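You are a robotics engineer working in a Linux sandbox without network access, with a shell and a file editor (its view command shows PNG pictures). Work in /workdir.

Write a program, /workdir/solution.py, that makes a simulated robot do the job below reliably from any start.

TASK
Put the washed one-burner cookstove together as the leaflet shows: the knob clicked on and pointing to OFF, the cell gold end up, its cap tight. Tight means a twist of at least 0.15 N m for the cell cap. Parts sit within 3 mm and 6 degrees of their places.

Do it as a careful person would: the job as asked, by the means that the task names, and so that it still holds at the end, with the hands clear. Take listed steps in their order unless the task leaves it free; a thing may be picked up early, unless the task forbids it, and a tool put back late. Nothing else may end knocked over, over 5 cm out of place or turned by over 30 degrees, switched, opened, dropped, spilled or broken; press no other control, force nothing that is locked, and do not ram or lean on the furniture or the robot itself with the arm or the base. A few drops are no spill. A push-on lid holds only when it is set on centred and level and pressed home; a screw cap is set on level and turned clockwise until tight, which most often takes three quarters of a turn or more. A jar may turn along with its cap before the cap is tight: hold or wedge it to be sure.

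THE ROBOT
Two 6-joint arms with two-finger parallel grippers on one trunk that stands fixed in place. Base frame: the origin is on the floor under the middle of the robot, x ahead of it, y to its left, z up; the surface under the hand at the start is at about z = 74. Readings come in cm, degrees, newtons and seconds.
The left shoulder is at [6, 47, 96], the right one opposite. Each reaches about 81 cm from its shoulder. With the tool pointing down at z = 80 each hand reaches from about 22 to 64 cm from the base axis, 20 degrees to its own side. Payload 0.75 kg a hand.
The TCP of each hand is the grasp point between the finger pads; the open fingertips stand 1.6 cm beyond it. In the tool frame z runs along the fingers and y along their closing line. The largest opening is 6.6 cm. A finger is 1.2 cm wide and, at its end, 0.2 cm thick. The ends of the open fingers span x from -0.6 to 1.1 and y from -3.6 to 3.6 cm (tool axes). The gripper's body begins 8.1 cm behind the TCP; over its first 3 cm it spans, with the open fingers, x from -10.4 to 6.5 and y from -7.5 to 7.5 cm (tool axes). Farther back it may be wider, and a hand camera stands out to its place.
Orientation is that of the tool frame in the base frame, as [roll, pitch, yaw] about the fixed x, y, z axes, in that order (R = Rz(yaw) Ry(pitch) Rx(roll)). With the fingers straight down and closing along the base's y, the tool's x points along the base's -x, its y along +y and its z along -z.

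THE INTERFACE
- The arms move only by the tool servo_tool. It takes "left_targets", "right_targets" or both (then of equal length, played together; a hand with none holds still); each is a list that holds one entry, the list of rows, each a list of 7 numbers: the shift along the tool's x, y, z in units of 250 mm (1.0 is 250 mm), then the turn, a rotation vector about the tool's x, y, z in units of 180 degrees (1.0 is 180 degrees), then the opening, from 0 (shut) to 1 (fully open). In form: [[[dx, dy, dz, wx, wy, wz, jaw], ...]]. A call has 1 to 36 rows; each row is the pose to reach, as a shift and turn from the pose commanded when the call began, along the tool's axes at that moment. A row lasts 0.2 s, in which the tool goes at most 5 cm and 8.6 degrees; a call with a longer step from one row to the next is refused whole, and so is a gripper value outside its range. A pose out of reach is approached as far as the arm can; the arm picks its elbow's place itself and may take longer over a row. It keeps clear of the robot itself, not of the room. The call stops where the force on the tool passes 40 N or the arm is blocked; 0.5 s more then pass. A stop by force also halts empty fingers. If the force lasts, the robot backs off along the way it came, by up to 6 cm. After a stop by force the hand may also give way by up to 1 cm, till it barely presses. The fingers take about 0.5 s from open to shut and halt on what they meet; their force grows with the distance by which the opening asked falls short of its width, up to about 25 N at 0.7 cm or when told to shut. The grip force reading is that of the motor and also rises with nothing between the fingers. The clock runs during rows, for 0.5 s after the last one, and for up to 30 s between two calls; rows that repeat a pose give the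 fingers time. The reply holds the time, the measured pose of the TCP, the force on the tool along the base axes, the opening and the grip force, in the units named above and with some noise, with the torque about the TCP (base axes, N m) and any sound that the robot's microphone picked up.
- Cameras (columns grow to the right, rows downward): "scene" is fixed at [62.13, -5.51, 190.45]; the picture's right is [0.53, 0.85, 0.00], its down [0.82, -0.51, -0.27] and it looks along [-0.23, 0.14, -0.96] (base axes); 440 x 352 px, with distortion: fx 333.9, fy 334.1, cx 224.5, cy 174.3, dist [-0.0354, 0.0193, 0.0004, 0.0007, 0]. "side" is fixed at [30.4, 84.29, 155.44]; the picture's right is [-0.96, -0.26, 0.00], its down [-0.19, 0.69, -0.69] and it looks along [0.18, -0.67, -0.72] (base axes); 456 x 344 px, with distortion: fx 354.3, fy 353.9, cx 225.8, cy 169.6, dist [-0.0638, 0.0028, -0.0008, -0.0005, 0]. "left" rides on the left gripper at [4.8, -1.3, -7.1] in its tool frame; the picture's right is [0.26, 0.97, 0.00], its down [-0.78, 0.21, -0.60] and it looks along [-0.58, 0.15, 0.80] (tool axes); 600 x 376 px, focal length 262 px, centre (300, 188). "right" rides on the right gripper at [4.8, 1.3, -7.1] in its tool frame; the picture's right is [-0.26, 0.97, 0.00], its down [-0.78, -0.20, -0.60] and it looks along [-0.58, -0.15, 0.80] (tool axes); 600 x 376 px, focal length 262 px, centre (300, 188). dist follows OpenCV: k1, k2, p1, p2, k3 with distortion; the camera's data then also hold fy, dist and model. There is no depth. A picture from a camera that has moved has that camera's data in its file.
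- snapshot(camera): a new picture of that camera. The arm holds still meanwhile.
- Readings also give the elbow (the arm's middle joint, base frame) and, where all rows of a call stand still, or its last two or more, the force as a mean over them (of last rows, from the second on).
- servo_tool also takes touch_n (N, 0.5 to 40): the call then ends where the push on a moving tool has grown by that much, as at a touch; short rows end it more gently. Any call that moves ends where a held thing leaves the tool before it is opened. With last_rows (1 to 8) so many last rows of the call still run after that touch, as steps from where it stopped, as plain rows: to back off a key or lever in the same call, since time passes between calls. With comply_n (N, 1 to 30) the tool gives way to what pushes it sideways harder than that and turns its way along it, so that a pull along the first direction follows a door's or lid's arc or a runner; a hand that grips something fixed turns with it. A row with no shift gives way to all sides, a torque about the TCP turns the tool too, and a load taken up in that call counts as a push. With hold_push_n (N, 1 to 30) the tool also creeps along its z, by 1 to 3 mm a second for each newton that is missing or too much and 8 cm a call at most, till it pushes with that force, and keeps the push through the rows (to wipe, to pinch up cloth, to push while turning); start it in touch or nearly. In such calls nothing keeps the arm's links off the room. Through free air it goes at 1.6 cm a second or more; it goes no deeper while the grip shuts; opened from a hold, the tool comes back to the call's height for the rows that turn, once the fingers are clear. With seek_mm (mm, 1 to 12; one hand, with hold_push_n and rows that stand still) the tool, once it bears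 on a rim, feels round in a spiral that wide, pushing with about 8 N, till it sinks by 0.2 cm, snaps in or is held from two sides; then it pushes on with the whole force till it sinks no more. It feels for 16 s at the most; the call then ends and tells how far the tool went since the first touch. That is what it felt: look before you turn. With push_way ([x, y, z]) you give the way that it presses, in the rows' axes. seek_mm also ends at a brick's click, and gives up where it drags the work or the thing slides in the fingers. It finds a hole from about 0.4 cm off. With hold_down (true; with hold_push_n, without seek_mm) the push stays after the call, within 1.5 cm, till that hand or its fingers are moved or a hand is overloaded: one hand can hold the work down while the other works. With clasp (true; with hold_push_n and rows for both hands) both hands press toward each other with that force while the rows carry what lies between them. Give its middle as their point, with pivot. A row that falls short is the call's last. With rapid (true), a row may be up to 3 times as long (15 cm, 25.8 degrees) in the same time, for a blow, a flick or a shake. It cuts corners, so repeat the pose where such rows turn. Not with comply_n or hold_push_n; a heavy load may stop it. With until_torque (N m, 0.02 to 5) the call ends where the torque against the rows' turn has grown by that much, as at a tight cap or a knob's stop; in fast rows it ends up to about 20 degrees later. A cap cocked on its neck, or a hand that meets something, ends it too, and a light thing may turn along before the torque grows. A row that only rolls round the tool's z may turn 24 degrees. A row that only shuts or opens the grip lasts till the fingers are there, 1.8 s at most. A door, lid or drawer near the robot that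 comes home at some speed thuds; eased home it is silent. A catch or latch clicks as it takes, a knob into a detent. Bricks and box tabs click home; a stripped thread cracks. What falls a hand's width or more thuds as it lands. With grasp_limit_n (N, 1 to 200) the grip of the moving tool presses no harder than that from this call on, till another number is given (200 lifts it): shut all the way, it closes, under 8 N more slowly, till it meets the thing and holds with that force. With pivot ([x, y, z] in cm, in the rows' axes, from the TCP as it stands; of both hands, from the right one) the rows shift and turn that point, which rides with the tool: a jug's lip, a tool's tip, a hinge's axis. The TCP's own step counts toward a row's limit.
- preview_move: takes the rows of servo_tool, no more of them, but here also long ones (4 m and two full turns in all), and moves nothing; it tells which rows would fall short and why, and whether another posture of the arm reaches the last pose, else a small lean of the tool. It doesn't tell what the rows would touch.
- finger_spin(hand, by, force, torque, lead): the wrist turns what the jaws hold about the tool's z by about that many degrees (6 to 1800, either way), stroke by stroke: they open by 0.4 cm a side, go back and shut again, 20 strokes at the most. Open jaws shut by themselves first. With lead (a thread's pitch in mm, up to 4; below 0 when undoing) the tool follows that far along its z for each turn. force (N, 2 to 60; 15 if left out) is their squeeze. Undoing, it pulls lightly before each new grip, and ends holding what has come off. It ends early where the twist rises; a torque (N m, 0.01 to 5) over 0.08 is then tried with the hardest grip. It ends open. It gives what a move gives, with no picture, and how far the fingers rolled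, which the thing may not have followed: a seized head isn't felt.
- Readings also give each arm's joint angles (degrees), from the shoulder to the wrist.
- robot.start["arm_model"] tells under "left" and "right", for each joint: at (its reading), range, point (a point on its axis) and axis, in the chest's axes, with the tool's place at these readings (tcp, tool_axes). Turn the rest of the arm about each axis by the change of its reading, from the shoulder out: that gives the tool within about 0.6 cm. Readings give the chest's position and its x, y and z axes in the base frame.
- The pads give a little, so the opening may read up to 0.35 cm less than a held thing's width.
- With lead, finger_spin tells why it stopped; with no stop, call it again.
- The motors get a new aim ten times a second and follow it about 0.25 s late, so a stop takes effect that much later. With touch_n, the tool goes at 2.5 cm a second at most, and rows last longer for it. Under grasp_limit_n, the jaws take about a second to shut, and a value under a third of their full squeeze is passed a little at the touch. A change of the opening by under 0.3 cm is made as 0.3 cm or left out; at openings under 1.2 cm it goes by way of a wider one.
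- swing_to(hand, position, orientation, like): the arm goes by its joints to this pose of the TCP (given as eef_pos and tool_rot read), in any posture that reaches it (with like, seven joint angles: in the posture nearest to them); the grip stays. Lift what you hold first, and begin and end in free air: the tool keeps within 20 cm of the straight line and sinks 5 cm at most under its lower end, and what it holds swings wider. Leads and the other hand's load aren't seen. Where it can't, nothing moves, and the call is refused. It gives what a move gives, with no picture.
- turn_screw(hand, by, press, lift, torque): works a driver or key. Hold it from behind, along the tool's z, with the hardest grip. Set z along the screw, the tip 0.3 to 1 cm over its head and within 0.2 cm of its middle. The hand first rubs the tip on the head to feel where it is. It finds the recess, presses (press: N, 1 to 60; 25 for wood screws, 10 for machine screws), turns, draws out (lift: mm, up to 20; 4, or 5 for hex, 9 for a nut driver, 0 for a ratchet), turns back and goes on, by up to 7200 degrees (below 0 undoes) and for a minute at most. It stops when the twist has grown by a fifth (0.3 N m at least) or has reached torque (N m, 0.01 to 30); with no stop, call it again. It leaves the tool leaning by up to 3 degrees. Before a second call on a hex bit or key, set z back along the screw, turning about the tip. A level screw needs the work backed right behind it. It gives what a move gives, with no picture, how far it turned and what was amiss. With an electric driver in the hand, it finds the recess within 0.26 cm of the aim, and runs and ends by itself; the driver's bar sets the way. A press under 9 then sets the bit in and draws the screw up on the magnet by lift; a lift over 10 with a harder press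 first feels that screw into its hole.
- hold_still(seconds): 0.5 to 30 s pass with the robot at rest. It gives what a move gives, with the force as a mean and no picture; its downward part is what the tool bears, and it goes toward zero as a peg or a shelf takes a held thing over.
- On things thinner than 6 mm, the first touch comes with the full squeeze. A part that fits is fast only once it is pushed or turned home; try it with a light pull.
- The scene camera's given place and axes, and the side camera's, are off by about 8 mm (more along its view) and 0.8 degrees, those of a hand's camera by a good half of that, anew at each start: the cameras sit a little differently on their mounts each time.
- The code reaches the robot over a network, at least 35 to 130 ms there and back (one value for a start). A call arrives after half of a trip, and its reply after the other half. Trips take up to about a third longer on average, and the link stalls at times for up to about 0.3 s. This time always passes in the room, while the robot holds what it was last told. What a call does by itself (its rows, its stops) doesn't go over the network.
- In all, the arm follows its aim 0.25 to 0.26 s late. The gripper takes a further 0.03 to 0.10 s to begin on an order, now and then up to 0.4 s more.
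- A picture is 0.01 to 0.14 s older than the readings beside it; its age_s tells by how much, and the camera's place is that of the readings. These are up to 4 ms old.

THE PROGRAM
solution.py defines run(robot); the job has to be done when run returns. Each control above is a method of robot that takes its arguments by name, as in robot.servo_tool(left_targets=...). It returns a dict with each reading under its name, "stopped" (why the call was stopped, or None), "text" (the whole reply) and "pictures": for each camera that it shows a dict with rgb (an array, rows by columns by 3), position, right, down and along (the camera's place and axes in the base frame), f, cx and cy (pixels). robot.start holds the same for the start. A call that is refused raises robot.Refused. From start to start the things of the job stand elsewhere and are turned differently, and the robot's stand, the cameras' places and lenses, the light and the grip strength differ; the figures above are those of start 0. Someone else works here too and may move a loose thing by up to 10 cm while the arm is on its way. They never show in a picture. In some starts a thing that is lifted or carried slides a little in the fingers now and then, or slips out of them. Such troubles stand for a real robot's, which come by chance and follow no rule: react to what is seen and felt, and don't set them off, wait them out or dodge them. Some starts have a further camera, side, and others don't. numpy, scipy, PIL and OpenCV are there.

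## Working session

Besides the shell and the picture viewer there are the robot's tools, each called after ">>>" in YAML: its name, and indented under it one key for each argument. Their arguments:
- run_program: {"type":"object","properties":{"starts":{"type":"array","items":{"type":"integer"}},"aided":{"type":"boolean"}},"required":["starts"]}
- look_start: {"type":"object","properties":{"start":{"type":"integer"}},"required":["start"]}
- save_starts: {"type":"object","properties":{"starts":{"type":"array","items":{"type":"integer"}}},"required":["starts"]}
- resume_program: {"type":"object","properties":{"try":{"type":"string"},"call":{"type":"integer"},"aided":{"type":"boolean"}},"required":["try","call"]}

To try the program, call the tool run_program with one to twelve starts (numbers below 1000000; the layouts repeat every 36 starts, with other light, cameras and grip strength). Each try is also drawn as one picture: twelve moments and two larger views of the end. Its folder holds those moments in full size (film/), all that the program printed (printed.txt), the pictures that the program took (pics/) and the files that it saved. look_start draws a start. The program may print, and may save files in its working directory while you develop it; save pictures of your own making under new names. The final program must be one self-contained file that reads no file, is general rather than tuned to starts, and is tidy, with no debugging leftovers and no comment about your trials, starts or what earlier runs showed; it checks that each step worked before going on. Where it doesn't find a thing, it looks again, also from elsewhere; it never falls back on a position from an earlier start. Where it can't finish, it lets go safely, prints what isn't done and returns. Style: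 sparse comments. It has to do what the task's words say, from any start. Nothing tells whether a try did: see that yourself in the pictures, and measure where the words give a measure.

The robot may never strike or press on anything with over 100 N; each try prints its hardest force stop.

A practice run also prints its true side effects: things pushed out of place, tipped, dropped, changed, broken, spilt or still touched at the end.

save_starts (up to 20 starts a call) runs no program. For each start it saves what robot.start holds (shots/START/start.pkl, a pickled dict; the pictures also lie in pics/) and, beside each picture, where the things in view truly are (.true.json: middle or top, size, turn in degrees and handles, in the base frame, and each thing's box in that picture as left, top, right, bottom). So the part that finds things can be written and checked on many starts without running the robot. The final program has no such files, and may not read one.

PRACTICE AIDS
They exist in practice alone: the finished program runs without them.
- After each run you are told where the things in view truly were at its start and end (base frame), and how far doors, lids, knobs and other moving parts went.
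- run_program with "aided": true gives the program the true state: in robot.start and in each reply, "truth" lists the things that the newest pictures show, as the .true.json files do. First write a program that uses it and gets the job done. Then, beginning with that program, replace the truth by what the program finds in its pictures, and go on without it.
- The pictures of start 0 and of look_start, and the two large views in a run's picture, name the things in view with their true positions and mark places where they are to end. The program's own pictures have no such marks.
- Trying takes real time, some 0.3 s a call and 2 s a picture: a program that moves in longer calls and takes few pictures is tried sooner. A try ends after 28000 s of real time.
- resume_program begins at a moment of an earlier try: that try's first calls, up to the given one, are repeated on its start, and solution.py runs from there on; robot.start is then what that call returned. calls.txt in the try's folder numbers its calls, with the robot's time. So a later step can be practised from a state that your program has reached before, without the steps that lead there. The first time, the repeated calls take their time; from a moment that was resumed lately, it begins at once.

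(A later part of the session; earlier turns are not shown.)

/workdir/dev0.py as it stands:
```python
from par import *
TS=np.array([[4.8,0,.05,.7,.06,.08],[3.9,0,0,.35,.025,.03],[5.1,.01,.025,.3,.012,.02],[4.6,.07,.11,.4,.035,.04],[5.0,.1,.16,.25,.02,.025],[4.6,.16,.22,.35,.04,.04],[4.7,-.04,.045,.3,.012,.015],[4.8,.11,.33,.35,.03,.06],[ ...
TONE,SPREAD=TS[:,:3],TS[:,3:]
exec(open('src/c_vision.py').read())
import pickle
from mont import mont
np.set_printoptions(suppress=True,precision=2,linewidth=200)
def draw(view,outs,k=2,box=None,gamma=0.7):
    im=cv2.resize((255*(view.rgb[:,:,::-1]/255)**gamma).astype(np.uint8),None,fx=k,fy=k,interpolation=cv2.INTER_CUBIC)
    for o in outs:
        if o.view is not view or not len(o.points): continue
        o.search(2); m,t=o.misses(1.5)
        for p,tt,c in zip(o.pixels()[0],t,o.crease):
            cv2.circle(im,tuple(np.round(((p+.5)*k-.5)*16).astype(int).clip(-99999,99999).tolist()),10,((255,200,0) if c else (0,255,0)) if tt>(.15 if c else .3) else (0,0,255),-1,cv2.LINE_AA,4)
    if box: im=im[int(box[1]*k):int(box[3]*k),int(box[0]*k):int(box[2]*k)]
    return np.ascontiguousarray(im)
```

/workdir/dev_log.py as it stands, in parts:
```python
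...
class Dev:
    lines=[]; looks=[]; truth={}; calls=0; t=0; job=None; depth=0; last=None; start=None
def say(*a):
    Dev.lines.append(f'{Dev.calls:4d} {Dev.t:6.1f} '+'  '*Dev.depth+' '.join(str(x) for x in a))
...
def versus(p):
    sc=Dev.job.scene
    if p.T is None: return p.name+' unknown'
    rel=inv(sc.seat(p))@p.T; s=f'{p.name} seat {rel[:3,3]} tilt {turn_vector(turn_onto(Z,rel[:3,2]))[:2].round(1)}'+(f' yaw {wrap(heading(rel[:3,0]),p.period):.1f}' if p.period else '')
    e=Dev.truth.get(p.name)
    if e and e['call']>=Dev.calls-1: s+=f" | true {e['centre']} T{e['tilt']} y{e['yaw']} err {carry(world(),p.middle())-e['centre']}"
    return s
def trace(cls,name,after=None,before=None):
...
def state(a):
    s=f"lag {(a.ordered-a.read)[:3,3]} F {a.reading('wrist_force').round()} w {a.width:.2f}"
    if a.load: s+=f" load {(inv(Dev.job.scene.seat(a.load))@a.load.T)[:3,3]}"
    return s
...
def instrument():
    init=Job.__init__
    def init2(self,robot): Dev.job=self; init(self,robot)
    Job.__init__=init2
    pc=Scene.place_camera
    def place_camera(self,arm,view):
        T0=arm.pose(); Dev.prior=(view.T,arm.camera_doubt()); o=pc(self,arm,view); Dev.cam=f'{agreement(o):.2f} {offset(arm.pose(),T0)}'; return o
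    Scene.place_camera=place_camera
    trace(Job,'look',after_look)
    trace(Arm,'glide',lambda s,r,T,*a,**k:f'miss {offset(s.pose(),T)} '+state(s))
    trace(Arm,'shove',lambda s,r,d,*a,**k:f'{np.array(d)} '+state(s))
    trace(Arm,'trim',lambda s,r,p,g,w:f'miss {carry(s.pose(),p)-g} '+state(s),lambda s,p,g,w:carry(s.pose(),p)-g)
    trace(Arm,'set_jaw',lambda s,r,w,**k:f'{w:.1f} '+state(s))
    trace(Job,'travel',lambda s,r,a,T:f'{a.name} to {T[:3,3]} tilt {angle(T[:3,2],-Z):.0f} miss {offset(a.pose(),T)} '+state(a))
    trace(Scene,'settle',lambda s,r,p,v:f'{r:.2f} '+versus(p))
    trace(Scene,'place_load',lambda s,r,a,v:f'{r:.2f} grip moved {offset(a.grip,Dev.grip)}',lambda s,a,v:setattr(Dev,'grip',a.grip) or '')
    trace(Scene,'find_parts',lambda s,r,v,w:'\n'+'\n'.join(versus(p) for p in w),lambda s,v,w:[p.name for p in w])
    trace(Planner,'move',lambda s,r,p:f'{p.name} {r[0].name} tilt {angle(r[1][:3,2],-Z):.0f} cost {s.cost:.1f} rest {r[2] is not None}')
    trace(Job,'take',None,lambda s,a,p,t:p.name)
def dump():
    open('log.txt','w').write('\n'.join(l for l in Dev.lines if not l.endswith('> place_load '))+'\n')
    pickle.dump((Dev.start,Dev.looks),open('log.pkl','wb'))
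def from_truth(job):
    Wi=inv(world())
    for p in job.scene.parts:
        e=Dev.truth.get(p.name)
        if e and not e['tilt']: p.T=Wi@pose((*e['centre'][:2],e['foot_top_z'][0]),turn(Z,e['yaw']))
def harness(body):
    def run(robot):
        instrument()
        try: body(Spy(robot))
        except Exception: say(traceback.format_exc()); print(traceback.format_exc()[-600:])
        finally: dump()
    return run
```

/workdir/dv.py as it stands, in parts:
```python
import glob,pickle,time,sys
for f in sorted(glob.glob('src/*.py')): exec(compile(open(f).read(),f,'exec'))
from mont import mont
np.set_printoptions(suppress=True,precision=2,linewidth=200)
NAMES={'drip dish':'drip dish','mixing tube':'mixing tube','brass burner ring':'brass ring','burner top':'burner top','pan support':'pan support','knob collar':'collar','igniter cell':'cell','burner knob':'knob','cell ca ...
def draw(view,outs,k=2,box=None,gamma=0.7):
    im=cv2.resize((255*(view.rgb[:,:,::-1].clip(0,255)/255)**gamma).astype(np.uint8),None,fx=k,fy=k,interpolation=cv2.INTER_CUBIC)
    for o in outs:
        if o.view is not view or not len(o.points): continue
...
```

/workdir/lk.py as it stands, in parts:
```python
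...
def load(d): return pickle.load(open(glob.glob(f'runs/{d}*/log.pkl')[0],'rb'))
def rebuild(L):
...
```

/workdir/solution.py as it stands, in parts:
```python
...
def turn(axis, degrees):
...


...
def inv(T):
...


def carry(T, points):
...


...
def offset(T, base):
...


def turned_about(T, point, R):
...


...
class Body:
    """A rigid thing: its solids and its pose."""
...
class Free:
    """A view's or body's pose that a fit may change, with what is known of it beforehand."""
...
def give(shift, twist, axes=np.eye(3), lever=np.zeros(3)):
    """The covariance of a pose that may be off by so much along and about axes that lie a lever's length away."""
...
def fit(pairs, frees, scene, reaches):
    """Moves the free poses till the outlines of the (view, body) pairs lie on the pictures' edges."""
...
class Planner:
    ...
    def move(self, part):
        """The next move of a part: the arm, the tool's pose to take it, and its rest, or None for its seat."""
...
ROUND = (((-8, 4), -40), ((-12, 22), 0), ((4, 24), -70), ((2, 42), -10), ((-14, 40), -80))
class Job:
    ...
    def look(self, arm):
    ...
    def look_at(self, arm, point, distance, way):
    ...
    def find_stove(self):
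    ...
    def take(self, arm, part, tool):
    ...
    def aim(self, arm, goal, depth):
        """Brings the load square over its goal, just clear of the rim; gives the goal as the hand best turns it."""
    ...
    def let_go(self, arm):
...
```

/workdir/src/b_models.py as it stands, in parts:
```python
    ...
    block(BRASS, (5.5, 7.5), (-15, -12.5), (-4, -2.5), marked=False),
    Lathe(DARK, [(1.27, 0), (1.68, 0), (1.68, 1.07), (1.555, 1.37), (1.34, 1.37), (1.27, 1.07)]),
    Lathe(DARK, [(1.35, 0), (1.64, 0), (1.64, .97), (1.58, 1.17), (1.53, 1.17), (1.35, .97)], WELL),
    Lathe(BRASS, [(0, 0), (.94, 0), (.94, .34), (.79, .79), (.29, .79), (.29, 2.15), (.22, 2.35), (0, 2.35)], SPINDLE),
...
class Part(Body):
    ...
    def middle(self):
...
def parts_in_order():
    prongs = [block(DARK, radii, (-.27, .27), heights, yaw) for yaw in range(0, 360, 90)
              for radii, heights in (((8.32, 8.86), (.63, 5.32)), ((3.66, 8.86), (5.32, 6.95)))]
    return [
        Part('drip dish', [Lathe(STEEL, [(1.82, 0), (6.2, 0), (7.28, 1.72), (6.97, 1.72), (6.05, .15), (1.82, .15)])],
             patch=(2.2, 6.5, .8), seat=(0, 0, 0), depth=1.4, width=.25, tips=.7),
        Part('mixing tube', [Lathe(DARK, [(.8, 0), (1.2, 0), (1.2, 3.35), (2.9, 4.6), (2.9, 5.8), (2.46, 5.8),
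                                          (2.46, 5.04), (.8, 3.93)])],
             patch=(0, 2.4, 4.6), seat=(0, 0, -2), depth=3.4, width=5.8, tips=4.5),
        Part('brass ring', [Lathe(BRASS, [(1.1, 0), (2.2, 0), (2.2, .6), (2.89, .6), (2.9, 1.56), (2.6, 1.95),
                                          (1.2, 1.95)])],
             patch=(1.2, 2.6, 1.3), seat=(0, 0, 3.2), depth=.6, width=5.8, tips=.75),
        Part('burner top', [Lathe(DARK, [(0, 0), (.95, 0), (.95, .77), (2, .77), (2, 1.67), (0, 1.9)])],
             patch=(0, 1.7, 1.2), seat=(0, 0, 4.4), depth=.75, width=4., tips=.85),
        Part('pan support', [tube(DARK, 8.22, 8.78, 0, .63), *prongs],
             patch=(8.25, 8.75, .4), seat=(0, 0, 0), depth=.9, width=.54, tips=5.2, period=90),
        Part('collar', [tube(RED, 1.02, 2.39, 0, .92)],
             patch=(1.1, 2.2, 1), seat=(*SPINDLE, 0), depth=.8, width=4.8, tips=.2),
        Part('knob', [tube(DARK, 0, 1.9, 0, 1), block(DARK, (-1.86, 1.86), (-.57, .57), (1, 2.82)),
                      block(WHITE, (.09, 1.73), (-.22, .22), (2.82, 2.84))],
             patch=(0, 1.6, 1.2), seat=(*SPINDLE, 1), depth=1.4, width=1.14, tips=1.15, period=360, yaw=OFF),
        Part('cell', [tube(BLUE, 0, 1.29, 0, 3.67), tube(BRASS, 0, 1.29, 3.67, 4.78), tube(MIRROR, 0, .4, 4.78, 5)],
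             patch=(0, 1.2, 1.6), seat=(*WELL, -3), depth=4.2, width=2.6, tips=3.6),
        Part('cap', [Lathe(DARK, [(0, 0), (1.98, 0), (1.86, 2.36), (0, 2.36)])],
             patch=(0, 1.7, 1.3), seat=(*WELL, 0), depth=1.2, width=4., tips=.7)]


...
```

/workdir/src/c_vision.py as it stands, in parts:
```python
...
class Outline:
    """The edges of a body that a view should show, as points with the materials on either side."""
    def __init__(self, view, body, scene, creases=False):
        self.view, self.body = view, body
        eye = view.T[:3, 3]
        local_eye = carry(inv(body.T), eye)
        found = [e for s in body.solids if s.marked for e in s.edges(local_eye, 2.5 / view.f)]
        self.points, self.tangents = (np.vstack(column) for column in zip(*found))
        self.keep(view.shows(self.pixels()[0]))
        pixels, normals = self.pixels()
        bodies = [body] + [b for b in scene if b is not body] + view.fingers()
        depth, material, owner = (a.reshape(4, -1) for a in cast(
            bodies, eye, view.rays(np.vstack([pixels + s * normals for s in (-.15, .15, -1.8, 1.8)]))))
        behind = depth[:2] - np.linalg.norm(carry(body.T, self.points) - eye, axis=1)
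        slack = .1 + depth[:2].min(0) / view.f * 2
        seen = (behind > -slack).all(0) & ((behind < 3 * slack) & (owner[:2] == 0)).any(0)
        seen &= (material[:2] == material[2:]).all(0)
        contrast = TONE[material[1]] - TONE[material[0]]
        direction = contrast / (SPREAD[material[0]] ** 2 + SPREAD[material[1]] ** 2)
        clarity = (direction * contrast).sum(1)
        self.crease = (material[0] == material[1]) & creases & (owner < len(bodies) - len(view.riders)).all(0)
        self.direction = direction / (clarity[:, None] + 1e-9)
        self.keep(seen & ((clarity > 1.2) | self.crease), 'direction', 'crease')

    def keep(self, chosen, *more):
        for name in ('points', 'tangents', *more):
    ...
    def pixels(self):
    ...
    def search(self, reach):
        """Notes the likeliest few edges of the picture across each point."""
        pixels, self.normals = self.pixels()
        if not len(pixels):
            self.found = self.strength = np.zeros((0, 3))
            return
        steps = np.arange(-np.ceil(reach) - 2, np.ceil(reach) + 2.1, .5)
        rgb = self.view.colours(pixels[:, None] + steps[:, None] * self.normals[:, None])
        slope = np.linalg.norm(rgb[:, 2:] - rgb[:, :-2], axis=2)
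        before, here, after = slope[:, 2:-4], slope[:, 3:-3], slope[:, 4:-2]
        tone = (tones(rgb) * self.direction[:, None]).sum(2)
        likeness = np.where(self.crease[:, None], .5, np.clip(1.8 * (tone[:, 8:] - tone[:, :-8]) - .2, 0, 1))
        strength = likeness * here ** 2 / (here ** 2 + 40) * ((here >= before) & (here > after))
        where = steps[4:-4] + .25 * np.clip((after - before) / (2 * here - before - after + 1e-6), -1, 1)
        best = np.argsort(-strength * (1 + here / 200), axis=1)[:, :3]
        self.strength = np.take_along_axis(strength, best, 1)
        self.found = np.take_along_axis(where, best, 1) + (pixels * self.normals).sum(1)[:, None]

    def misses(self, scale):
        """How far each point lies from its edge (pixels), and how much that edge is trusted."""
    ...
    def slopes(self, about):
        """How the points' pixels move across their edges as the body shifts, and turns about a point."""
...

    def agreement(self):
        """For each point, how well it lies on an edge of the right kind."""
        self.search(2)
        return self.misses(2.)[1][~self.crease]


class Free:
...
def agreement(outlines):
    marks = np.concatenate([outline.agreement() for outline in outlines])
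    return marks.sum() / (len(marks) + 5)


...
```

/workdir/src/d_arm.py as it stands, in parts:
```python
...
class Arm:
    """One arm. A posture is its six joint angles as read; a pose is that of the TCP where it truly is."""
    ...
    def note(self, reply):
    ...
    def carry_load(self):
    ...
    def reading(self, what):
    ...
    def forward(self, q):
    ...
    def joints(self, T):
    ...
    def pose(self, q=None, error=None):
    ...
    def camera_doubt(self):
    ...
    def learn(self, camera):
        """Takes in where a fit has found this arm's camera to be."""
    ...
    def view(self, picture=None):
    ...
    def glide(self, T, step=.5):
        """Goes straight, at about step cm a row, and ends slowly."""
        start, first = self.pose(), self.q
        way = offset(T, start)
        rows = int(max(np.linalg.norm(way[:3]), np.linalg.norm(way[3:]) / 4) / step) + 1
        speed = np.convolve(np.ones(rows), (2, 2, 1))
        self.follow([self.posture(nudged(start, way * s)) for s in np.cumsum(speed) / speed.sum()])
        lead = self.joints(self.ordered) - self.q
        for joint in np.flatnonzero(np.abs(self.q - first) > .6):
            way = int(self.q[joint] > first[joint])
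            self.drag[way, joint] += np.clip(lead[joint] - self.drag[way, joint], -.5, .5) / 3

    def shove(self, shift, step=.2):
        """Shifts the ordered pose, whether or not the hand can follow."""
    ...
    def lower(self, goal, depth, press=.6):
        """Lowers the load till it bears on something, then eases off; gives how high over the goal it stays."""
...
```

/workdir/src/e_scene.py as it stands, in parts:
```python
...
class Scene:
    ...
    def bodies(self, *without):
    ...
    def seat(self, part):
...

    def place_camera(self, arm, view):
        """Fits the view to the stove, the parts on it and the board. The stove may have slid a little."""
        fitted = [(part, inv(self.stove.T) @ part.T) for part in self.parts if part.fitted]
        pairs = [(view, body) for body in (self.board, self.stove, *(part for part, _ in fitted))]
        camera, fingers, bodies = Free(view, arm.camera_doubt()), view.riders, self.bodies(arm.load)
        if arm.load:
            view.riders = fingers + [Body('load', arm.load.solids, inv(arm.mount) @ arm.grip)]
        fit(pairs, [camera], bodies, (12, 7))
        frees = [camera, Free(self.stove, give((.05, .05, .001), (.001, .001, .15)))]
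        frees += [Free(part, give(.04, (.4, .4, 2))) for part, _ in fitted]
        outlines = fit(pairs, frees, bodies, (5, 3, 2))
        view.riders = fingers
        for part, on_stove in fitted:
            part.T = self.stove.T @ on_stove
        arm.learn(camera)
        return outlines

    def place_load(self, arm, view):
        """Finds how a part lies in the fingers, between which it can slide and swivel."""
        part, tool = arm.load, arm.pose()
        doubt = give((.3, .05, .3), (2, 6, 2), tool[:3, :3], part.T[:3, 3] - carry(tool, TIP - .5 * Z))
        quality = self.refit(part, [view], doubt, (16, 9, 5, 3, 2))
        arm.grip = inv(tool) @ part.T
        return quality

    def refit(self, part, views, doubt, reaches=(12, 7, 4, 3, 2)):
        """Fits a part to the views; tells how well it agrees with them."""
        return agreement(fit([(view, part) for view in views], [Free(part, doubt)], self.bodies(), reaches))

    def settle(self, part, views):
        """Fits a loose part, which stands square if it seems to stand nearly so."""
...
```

View /workdir/v/a.png

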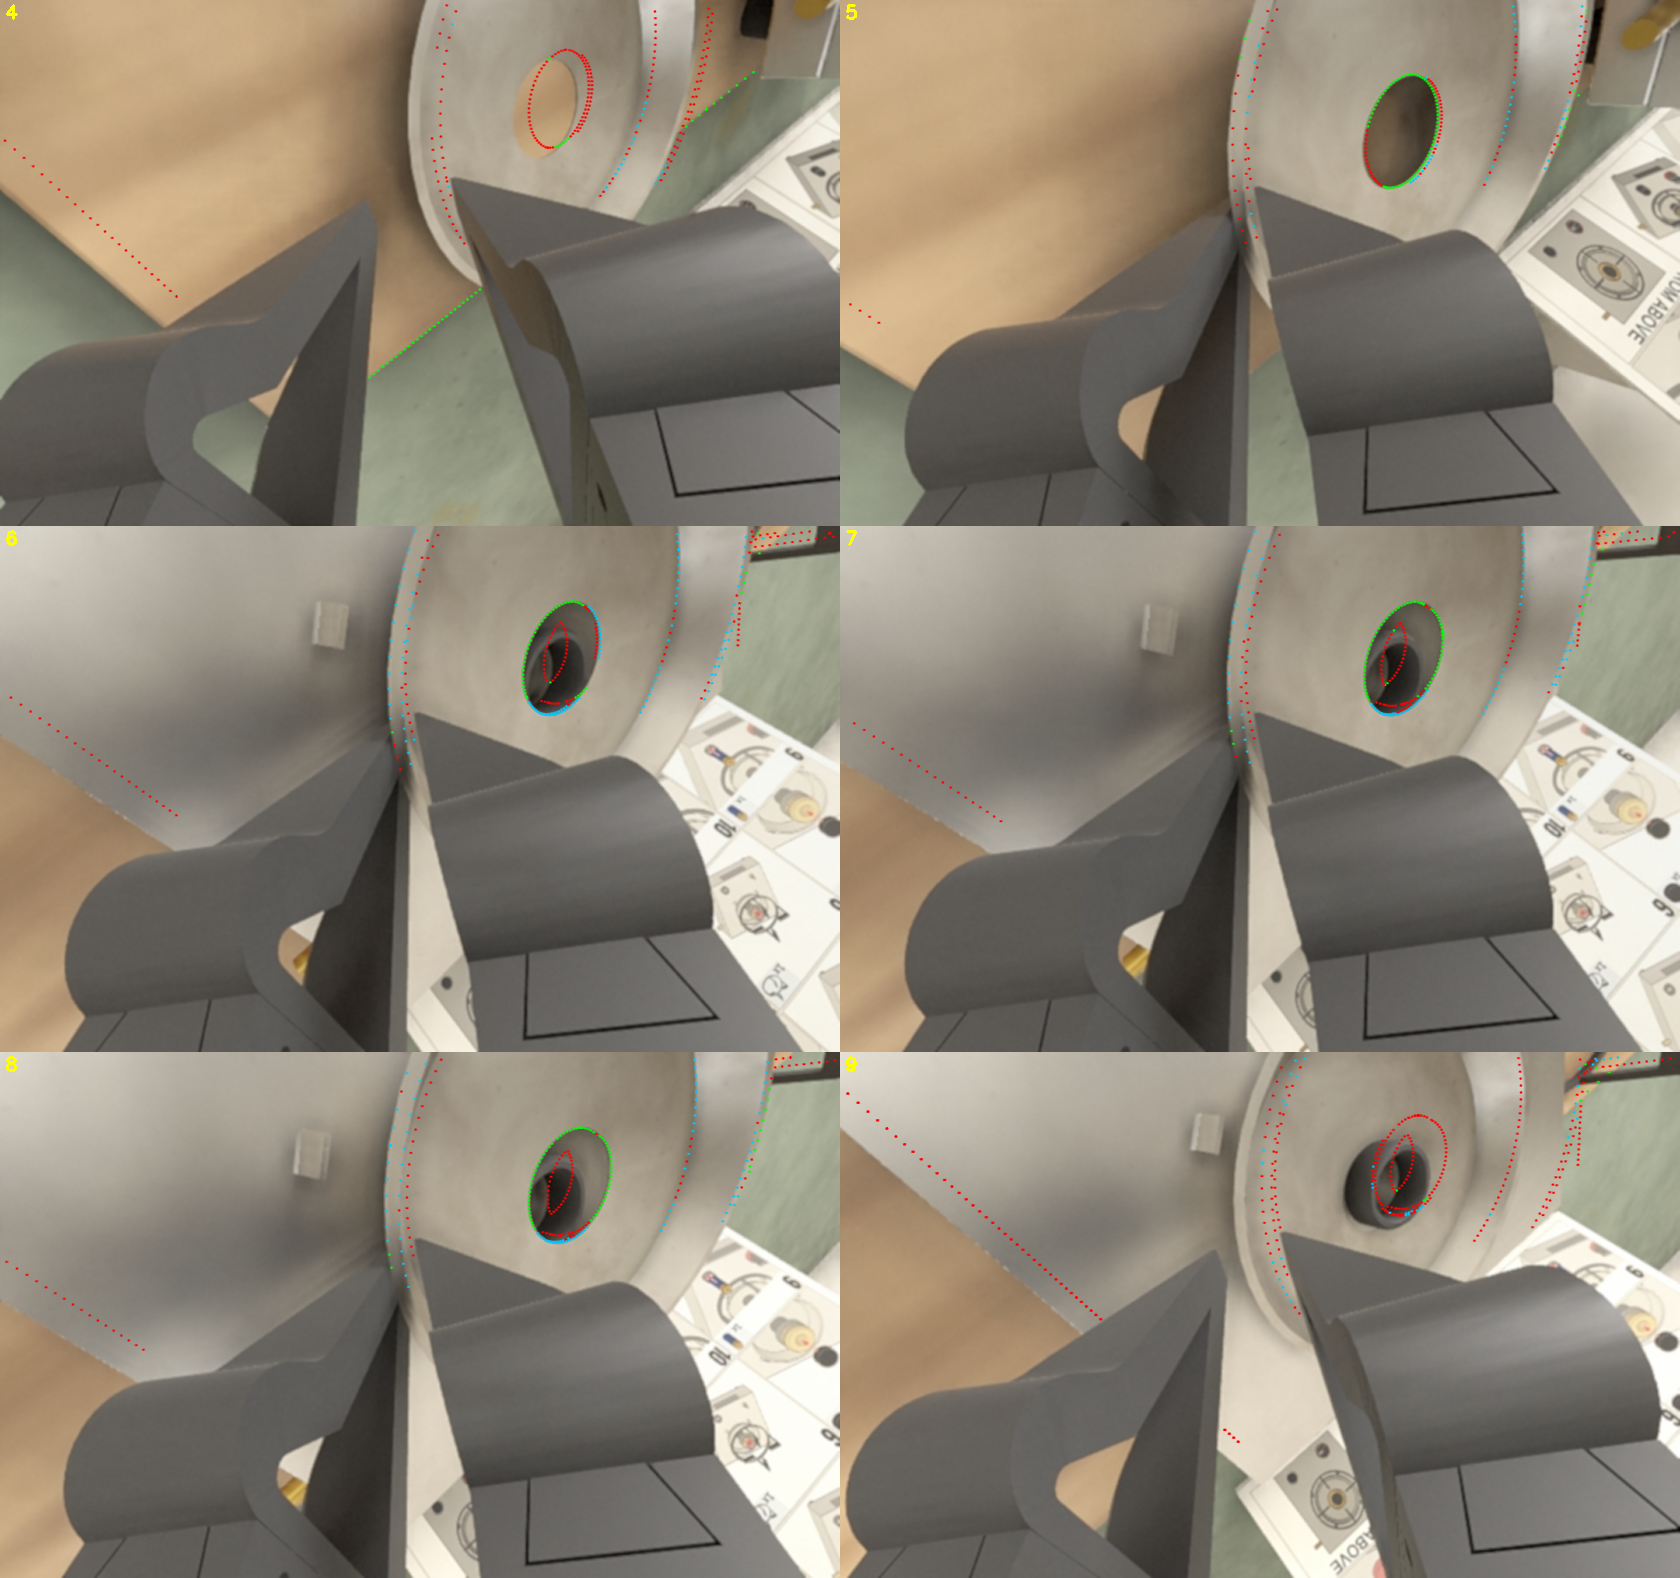

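```bash
cd /workdir && cat > t3.py <<'E'
from lk import *
start,looks=load('015')
for i,L in enumerate(looks[:12]):
    sc,v=rebuild(L); v.T,D=L['prior']
    J=np.vstack([Outline(v,b,sc.bodies()).slopes(v.T[:3,3]) for b in (sc.board,sc.stove)])
    s=np.sqrt(((J@D)*J).sum(1)); print(i,len(s),np.percentile(s,[20,50,80,100]),np.sqrt(np.diag(D)))
E
python3 t3.py; python3 lk.py 015 1.4 2 13 14 15 19 27 32
```

```text
Traceback (most recent call last):
  File "/workdir/t3.py", line 5, in <module>
    J=np.vstack([Outline(v,b,sc.bodies()).slopes(v.T[:3,3]) for b in (sc.board,sc.stove)])
                 ~~~~~~~~~~~~~~~~~~~~~~~~~~~~~~~^^^^^^^^^^^
  File "src/c_vision.py", line 112, in slopes
    g = np.c_[self.normals, -(self.normals * p[:, :2]).sum(1) / p[:, 2]] * self.view.f / p[:, 2:]
              ^^^^^^^^^^^^
AttributeError: 'Outline' object has no attribute 'normals'
```

View /workdir/v/a.png

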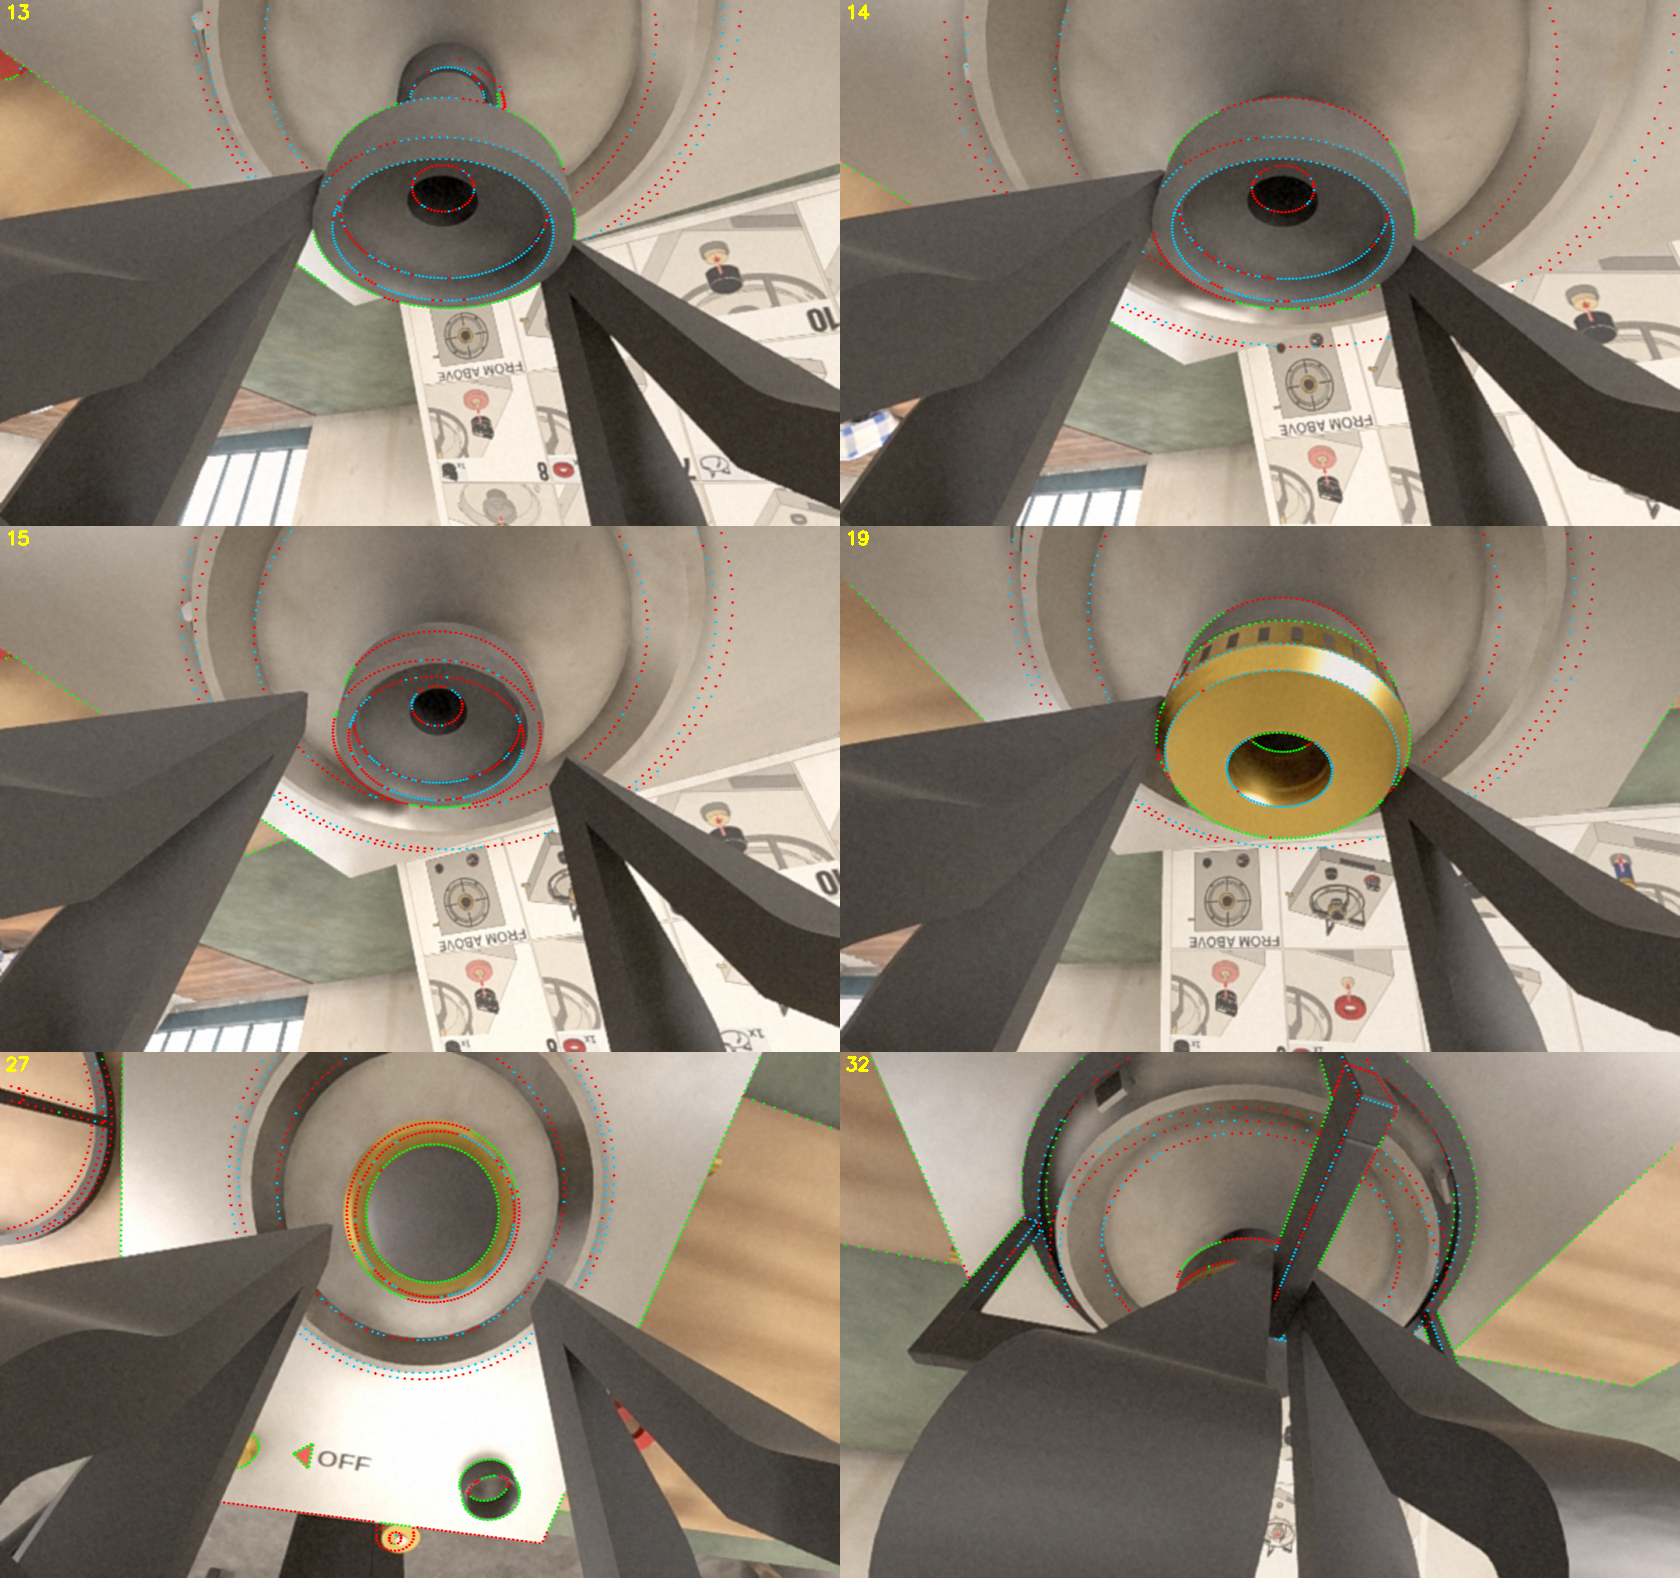

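```bash
cd /workdir && python3 - <<'E'
s=open('src/c_vision.py').read()
s=s.replace("""        self.keep(seen & ((clarity > 1.2) | self.crease), 'direction', 'crease')
""","""        self.keep(seen & ((clarity > 1.2) | self.crease), 'direction', 'crease')
        self.normals, self.least = self.pixels()[1], .5 * creases
""").replace("np.clip(1.8 * (tone[:, 8:] - tone[:, :-8]) - .2, 0, 1))","np.clip(1.8 * (tone[:, 8:] - tone[:, :-8]) - .2, self.least, 1))")
s=s.replace('''    def agreement(self):
        """For each point, how well it lies on an edge of the right kind."""
        self.search(2)
        return self.misses(2.)[1][~self.crease]
''','''    def agreement(self):
        """The marks that the points earn for lying on edges of the right kind, and the most they could."""
        self.search(2)
        weight = np.where(self.crease, .6, 1)
        return self.misses(2.)[1] @ weight, np.where(self.crease, .4, 1) @ weight
''').replace('''    marks = np.concatenate([outline.agreement() for outline in outlines])
    return marks.sum() / (len(marks) + 5)
''','''    earned, most = np.sum([outline.agreement() for outline in outlines], axis=0)
    return earned / (most + 5)
''')
open('src/c_vision.py','w').write(s)
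s=open('src/b_models.py').read()
s=s.replace("[(1.27, 0), (1.68, 0), (1.68, 1.07), (1.555, 1.37), (1.34, 1.37), (1.27, 1.07)]","[(0, 0), (1.68, 0), (1.68, 1.07), (1.555, 1.37), (1.34, 1.37), (0, .01)]")
s=s.replace("[(1.35, 0), (1.64, 0), (1.64, .97), (1.58, 1.17), (1.53, 1.17), (1.35, .97)]","[(0, 0), (1.64, 0), (1.64, .97), (1.58, 1.17), (0, .01)]")
s=s.replace("seat=(0, 0, -2), depth=3.4","seat=(0, 0, -2.2), depth=3.55").replace("seat=(0, 0, 3.2)","seat=(0, 0, 2.98)").replace("seat=(0, 0, 4.4)","seat=(0, 0, 4.13)")
open('src/b_models.py','w').write(s)
E
python3 t3.py; sed -n 1,60p ba.py | head -80
```

```text
0 609 [ 5.74  6.06  6.97 10.82] [0.21 0.23 0.29 1.26 1.29 0.66]
1 419 [3.59 3.89 4.43 6.25] [0.28 0.18 0.22 0.48 0.48 0.51]
2 510 [ 5.49  5.75  7.13 10.97] [0.27 0.27 0.34 1.22 1.19 0.63]
3 328 [3.65 4.2  4.82 5.62] [0.24 0.2  0.22 0.52 0.49 0.55]
4 58 [ 7.52  7.63 16.66 19.65] [0.34 0.45 0.25 0.69 0.68 0.78]
5 5 [14.03 16.29 16.54 16.71] [0.27 0.36 0.23 0.62 0.67 0.73]
6 53 [ 7.48  7.98  9.69 10.93] [0.2  0.26 0.28 0.44 0.62 0.6 ]
7 72 [3.29 3.96 5.22 6.52] [0.11 0.14 0.17 0.34 0.49 0.49]
8 77 [5.87 6.62 7.26 7.61] [0.16 0.17 0.26 0.4  0.53 0.5 ]
9 149 [3.64 4.33 4.94 5.89] [0.12 0.13 0.19 0.34 0.46 0.45]
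10 214 [ 3.38  4.82  8.26 12.58] [0.22 0.23 0.22 0.6  0.45 0.75]
11 232 [ 3.08  4.73  7.37 12.37] [0.16 0.18 0.17 0.49 0.36 0.56]
from dev0 import *
from scipy.spatial import cKDTree
import json
def all_edges(solids,eye,f): return np.vstack([e[0] for s in solids if s.marked for e in s.edges(eye,2.5/f)])
def bundle(pairs,scene_of,apply,x,sig,P,psig,reaches,shape=shapes,creases=(),Pprior=None,its=3):
    """x: pose variables with zero-mean prior sig; P: shape params, psig: {name:(sigma,bodies)}"""
    keys=list(psig); Pp=dict(Pprior or P); n=len(x); bodies={id(b):b for _,b in pairs}
    for v,_ in pairs:
        for b in scene_of(v): bodies[id(b)]=b
    things=list({id(t):t for p in pairs for t in p}.values())
    def reshape():
        S={}
        for b in bodies.values(): b.solids=S.setdefault(b.name,None) or shape(P,b.name); S[b.name]=b.solids
    for reach in reaches:
        apply(x); reshape()
        outs=[Outline(v,b,scene_of(v),reach<=3 and b.name in creases) for v,b in pairs]
        outs=[o for o in outs if len(o.points)]
        T0={id(t):t.T.copy() for t in things}; D={id(t):np.zeros((6,n)) for t in things}
        for i in range(n):
            xx=x.copy(); xx[i]+=1e-3; apply(xx)
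            for t in things:
                if not np.array_equal(t.T,T0[id(t)]): D[id(t)][:,i]=offset(t.T,T0[id(t)])/1e-3
        apply(x)
        pert={(k,nm):shape({**P,k:P[k]+1e-3},nm) for k in keys for nm in psig[k][1]}
        for o in outs:
            o.search(reach); J=np.zeros((len(o.points),n+len(keys)))
            J[:,:n]=o.slopes(o.body.T[:3,3])@D[id(o.body)]-o.slopes(o.view.T[:3,3])@D[id(o.view)]
            g=o.slopes(o.body.T[:3,3])[:,:3]@o.body.T[:3,:3]; eye=carry(inv(o.body.T),o.view.T[:3,3])
            for j,k in enumerate(keys):
                if o.body.name in psig[k][1]:
                    E=all_edges(pert[k,o.body.name],eye,o.view.f); d,i=cKDTree(E).query(o.points)
                    J[:,n+j]=((E[i]-o.points)*g).sum(1)/1e-3*(d<5e-3)
            o.cols=np.flatnonzero(abs(J).max(0)>1e-9); o.J=J[:,o.cols]
            o.m0=o.found-(o.pixels()[0]*o.normals).sum(1)[:,None]
        dx=np.zeros(n+len(keys)); W=np.r_[sig,[psig[k][0] for k in keys]]**-2.; cur=np.r_[x,[P[k]-Pp[k] for k in keys]]
        for scale in np.geomspace(reach,max(reach/3,.8),its):
            H=np.diag(W); b=-W*cur; tot=[]
            for o in outs:
                m=o.m0-(o.J@dx[o.cols])[:,None]; t=o.strength/(1+(m/scale)**2)**2; r=np.arange(len(m)); k=t.argmax(1)
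                Jw=o.J.T*t[r,k]/scale**2; H[np.ix_(o.cols,o.cols)]+=Jw@o.J; b[o.cols]+=Jw@o.m0[r,k]; tot.append(abs(m[r,k])[o.strength[r,k]>.2])
            dx=np.linalg.solve(H,b)
        x+=dx[:n]
        for j,k in enumerate(keys): P[k]+=dx[n+j]
        print(reach,'median miss',np.median(np.concatenate(tot)).round(3),flush=True)
    apply(x); reshape(); sd=np.sqrt(np.diag(np.linalg.inv(H)))
    print(' '.join(f'{k}={P[k]:.3f}({sd[n+j]:.2f})' for j,k in enumerate(keys)))
    return outs,sd[:n]
```

```bash
cd /workdir && python3 - <<'E'
s=open('src/b_models.py').read()
s=s.replace("(1.34, 1.37), (0, .01)]","(1.34, 1.37), (1.2, .01), (0, .01)]").replace("(1.58, 1.17), (0, .01)]","(1.58, 1.17), (1.35, .97), (1.35, .01), (0, .01)]")
s=s.replace("(2.46, 5.04), (.8, 3.93)]","(2.46, 5.04), (.8, 4.35)]")
open('src/b_models.py','w').write(s)
s=open('src/e_scene.py').read()
a=s.index("    def place_camera"); b=s.index("    def place_load")
s=s[:a]+'''    def place_camera(self, arm, view):
        """Fits the view to the stove, the parts on it and the board, and tells how well. The stove may have slid."""
        fitted = [(part, inv(self.stove.T) @ part.T) for part in self.parts if part.fitted]
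        pairs = [(view, body) for body in (self.board, self.stove, *(part for part, _ in fitted))]
        doubt, expected, fingers, bodies = arm.camera_doubt(), view.T, view.riders, self.bodies(arm.load)
        if arm.load:
            view.riders = fingers + [Body('load', arm.load.solids, inv(arm.mount) @ arm.grip)]
        J = np.vstack([Outline(*pair, bodies).slopes(view.T[:3, 3]) for pair in pairs])
        wide = np.clip(3 * np.sqrt(((J @ doubt) * J).sum(1).max(initial=0)), 16, 45)
        trials = []
        for reaches in ((9, 5, 3), (wide, wide / 2, 8, 5, 3)):
            view.T = expected
            trials.append((agreement(fit(pairs, [Free(view, doubt * (1 + 3 * len(trials)))], bodies, reaches)), view.T))
            if trials[-1][0] > .7:
                break
        view.T = expected
        frees = [Free(view, doubt), Free(self.stove, give((.04, .04, .001), (.001, .001, .1)))]
        frees += [Free(part, give(.04, (.4, .4, 2))) for part, _ in fitted]
        view.T = max(trials, key=lambda trial: trial[0])[1]
        quality = agreement(fit(pairs, frees, bodies, (3, 2)))
        if quality > .35:
            arm.learn(frees[0])
        else:
            view.T, self.stove.T = expected, frees[1].prior
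        for part, on_stove in fitted:
            part.T = self.stove.T @ on_stove
        view.riders = fingers
        return quality

'''+s[b:]
open('src/e_scene.py','w').write(s)
s=open('src/d_arm.py').read()
s=s.replace("""        lead = self.joints(self.ordered) - self.q
        for joint in np.flatnonzero(np.abs(self.q - first) > .6):
            way = int(self.q[joint] > first[joint])
            self.drag[way, joint] += np.clip(lead[joint] - self.drag[way, joint], -.5, .5) / 3
""","""        lead = self.joints(self.ordered) - self.q
        for joint in np.flatnonzero(np.abs(self.q - first) > .3):
            way = int(self.q[joint] > first[joint])
            self.drag[way, joint] += np.clip(lead[joint] - self.drag[way, joint], -1, 1) * .7
""")
open('src/d_arm.py','w').write(s)
s=open('dev_log.py').read()
s=s.replace("{agreement(o):.2f}","{o:.2f}").replace("lines=[]; looks=[]","lines=[]; sends=[]; looks=[]")
s=s.replace("""    trace(Job,'look',after_look)
""","""    trace(Job,'look',after_look)
    send=Arm.send
    def send2(a,orders,**k):
        q0,o0=a.q,a.joints(a.ordered); send(a,orders,**k)
        Dev.sends.append(dict(call=Dev.calls,arm=a.name,q0=q0,q=a.q,orders=np.array([o0]+[a.joints(T) for T in orders]),load=a.load and a.load.name,F=a.reading('wrist_force'),M=a.reading('moment'),by=[f.name for f in traceback.extract_stack()]))
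    Arm.send=send2
""").replace("""    pickle.dump((Dev.start,Dev.looks),open('log.pkl','wb'))
""","""    pickle.dump((Dev.start,Dev.looks),open('log.pkl','wb')); pickle.dump(Dev.sends,open('sends.pkl','wb'))
""")
open('dev_log.py','w').write(s)
E
cat > t3.py <<'E'
from lk import *
start,looks=load(sys.argv[1])
class R: pass
R.start=start; job=Job(R); job.find_stove(); sc=job.scene
for i,L in enumerate(looks[:12]):
    a=job.arms[L['arm']=='right']; T=a.forward(L['q'])
    a.note({a.name+'_eef_pos':T[:3,3],a.name+'_tool_rot':Rotation.from_matrix(T[:3,:3]).as_euler('xyz',True),a.name+'_gripper_width':L['width']})
    a.load=None
    for p in sc.parts:
        p.T=L['poses'].get(p.name)
        if p.name==L['load']: a.load=p; a.grip=L['mount']@inv(L['T'])@p.T; a.carry_load()
    v=a.view(L['picture']); T0=a.pose(); t=time.time(); q=sc.place_camera(a,v); t=time.time()-t
    W=pose((*L['truth']['board']['centre'][:2],75.2))@inv(sc.board.T)
    print(i,round(q,2),round(t,2),offset(a.pose(),T0),carry(W,a.load.middle())-L['truth'][a.load.name]['centre'] if a.load else '')
E
python3 t3.py 015
cat > dev_a.py <<'E'
def body(robot):
    job=Job(robot); job.find_stove(); sc=job.scene
    for arm in job.arms[1:]:
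        for (x,y),way in ROUND[:3]: job.look_at(arm,carry(sc.board.T,(x,y*arm.side,1)),19,way*arm.side)
    robot.snapshot(camera='scene')
    from_truth(job)
    for part in sc.parts[5:]:
        arm,tool,rest=job.planner.move(part)
        job.take(arm,part,tool)
        goal=job.aim(arm,sc.seat(part),part.depth)
        arm.lower(goal[:3,3],part.depth); job.look(arm)
        if part.name=='knob':
            for k in range(7):
                arm.shove(-.4*Z); say(Dev.last['text'].split('\n')[-1][:80])
                if k%2: job.look(arm)
            arm.shove(Z*(.8-(arm.ordered-arm.read)[2,3])); job.look(arm)
        if part.name=='cap':
            arm.shove(-.4*Z)
            for k in range(14):
                c=part.T[:3,3]; c=carry(arm.ordered@inv(arm.pose()),c); ax=(arm.ordered@inv(arm.pose()))[:3,2]
                if arm.q[5]>150: break
                arm.send([turned_about(arm.ordered,c,turn(ax,-d)) for d in (4,8,12,15)]); say(arm.q[5].round(1),arm.joints(arm.ordered)-arm.q,arm.reading('moment'),state(arm))
                if k%3==2: job.look(arm)
        job.let_go(arm)
        q=sc.refit(part,[job.look(arm)],give(.2,3,lever=part.T[:3,3]-part.middle()),(8,4,3,2))
        say('DONE',round(q,2),versus(part)); part.fitted=True
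run=harness(body)
E
cat src/*.py dev_log.py dev_a.py > solution.py
```

```text
0 0.78 0.12 [ 0.01  0.06 -0.1   1.82  0.81 -0.4 ] 
1 0.67 0.18 [ 0.04  0.12  0.19 -0.27 -0.3  -0.11] 
2 0.73 0.12 [-0.14 -0.17 -0.23  0.19 -1.    0.13] 
3 0.75 0.09 [-0.3  -0.17  0.09  0.41 -0.16  0.43] 
4 0.83 0.1 [ 0.07  0.68 -0.07  0.53  0.48  0.85] 
5 0.0 0.08 [0. 0. 0. 0. 0. 0.] [0.02 0.06 0.08]
6 0.48 0.2 [-0.13  0.12  0.08  0.28  0.05  0.13] [-0.19  0.04  0.02]
7 0.52 0.18 [-0.02  0.02  0.02  0.08 -0.01 -0.02] [-0.13  0.07 -0.  ]
8 0.52 0.19 [-0.01  0.01 -0.    0.04  0.01 -0.06] [-0.17  0.11  0.05]
9 0.71 0.09 [ 0.1  -0.04 -0.14 -0.03 -0.34  0.19] 
10 0.78 0.1 [ 0.46  0.02 -0.21  0.3  -0.47  0.57] 
11 0.71 0.1 [ 0.03 -0.    0.   -0.01 -0.03  0.04] [-0.02 -0.05  0.01]
```

>>> run_program:
  starts: [1]
  aided: true

```text
start 1: the program ran to its end; ended at 190 s after 141 calls; force stops 0; side effects: none; picture: runs/016_start1/film.png
truly, at the start (base frame, cm): drip dish middle [60.6, -37.0, 76.0], turned -110.0 degrees; mixing tube middle [41.0, 25.0, 78.1], turned -16.0 degrees; brass burner ring middle [42.2, 42.4, 75.0], turned -161.0 degrees; burner top middle [33.8, 27.2, 76.1], turned -90.0 degrees; pan support middle [55.5, 24.0, 78.7], turned -90.0 degrees; knob collar middle [43.5, -22.0, 76.3], turned -90.0 degrees; igniter cell middle [52.5, -21.1, 77.7], turned 85.0 degrees; burner knob middle [45.3, -30.6, 76.6], turned -21.0 degrees; cell cap middle [43.5, -37.0, 76.4], turned 16.0 degrees; one-burner stove body middle [51.2, -3.2, 79.9], turned -90.0 degrees; burner parts board middle [50.0, -2.0, 75.7], turned -90.0 degrees
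truly, at the end (base frame, cm): drip dish middle [60.6, -37.0, 76.0], turned -110.0 degrees; mixing tube middle [41.0, 25.0, 78.1], turned -16.0 degrees; brass burner ring middle [42.2, 42.4, 75.0], turned -161.0 degrees; burner top middle [33.8, 27.2, 76.1], turned -90.0 degrees; pan support middle [55.5, 24.0, 78.7], turned -90.0 degrees; knob collar middle [41.2, 4.6, 82.6], turned -63.0 degrees; igniter cell middle [41.3, -9.5, 81.9], turned 101.0 degrees; burner knob middle [41.3, 4.5, 84.7], turned -91.0 degrees; cell cap middle [41.2, -9.4, 84.0], turned -111.0 degrees; one-burner stove body middle [51.2, -3.2, 79.9], turned -90.0 degrees; burner parts board middle [50.0, -2.0, 75.7], turned -90.0 degrees
```

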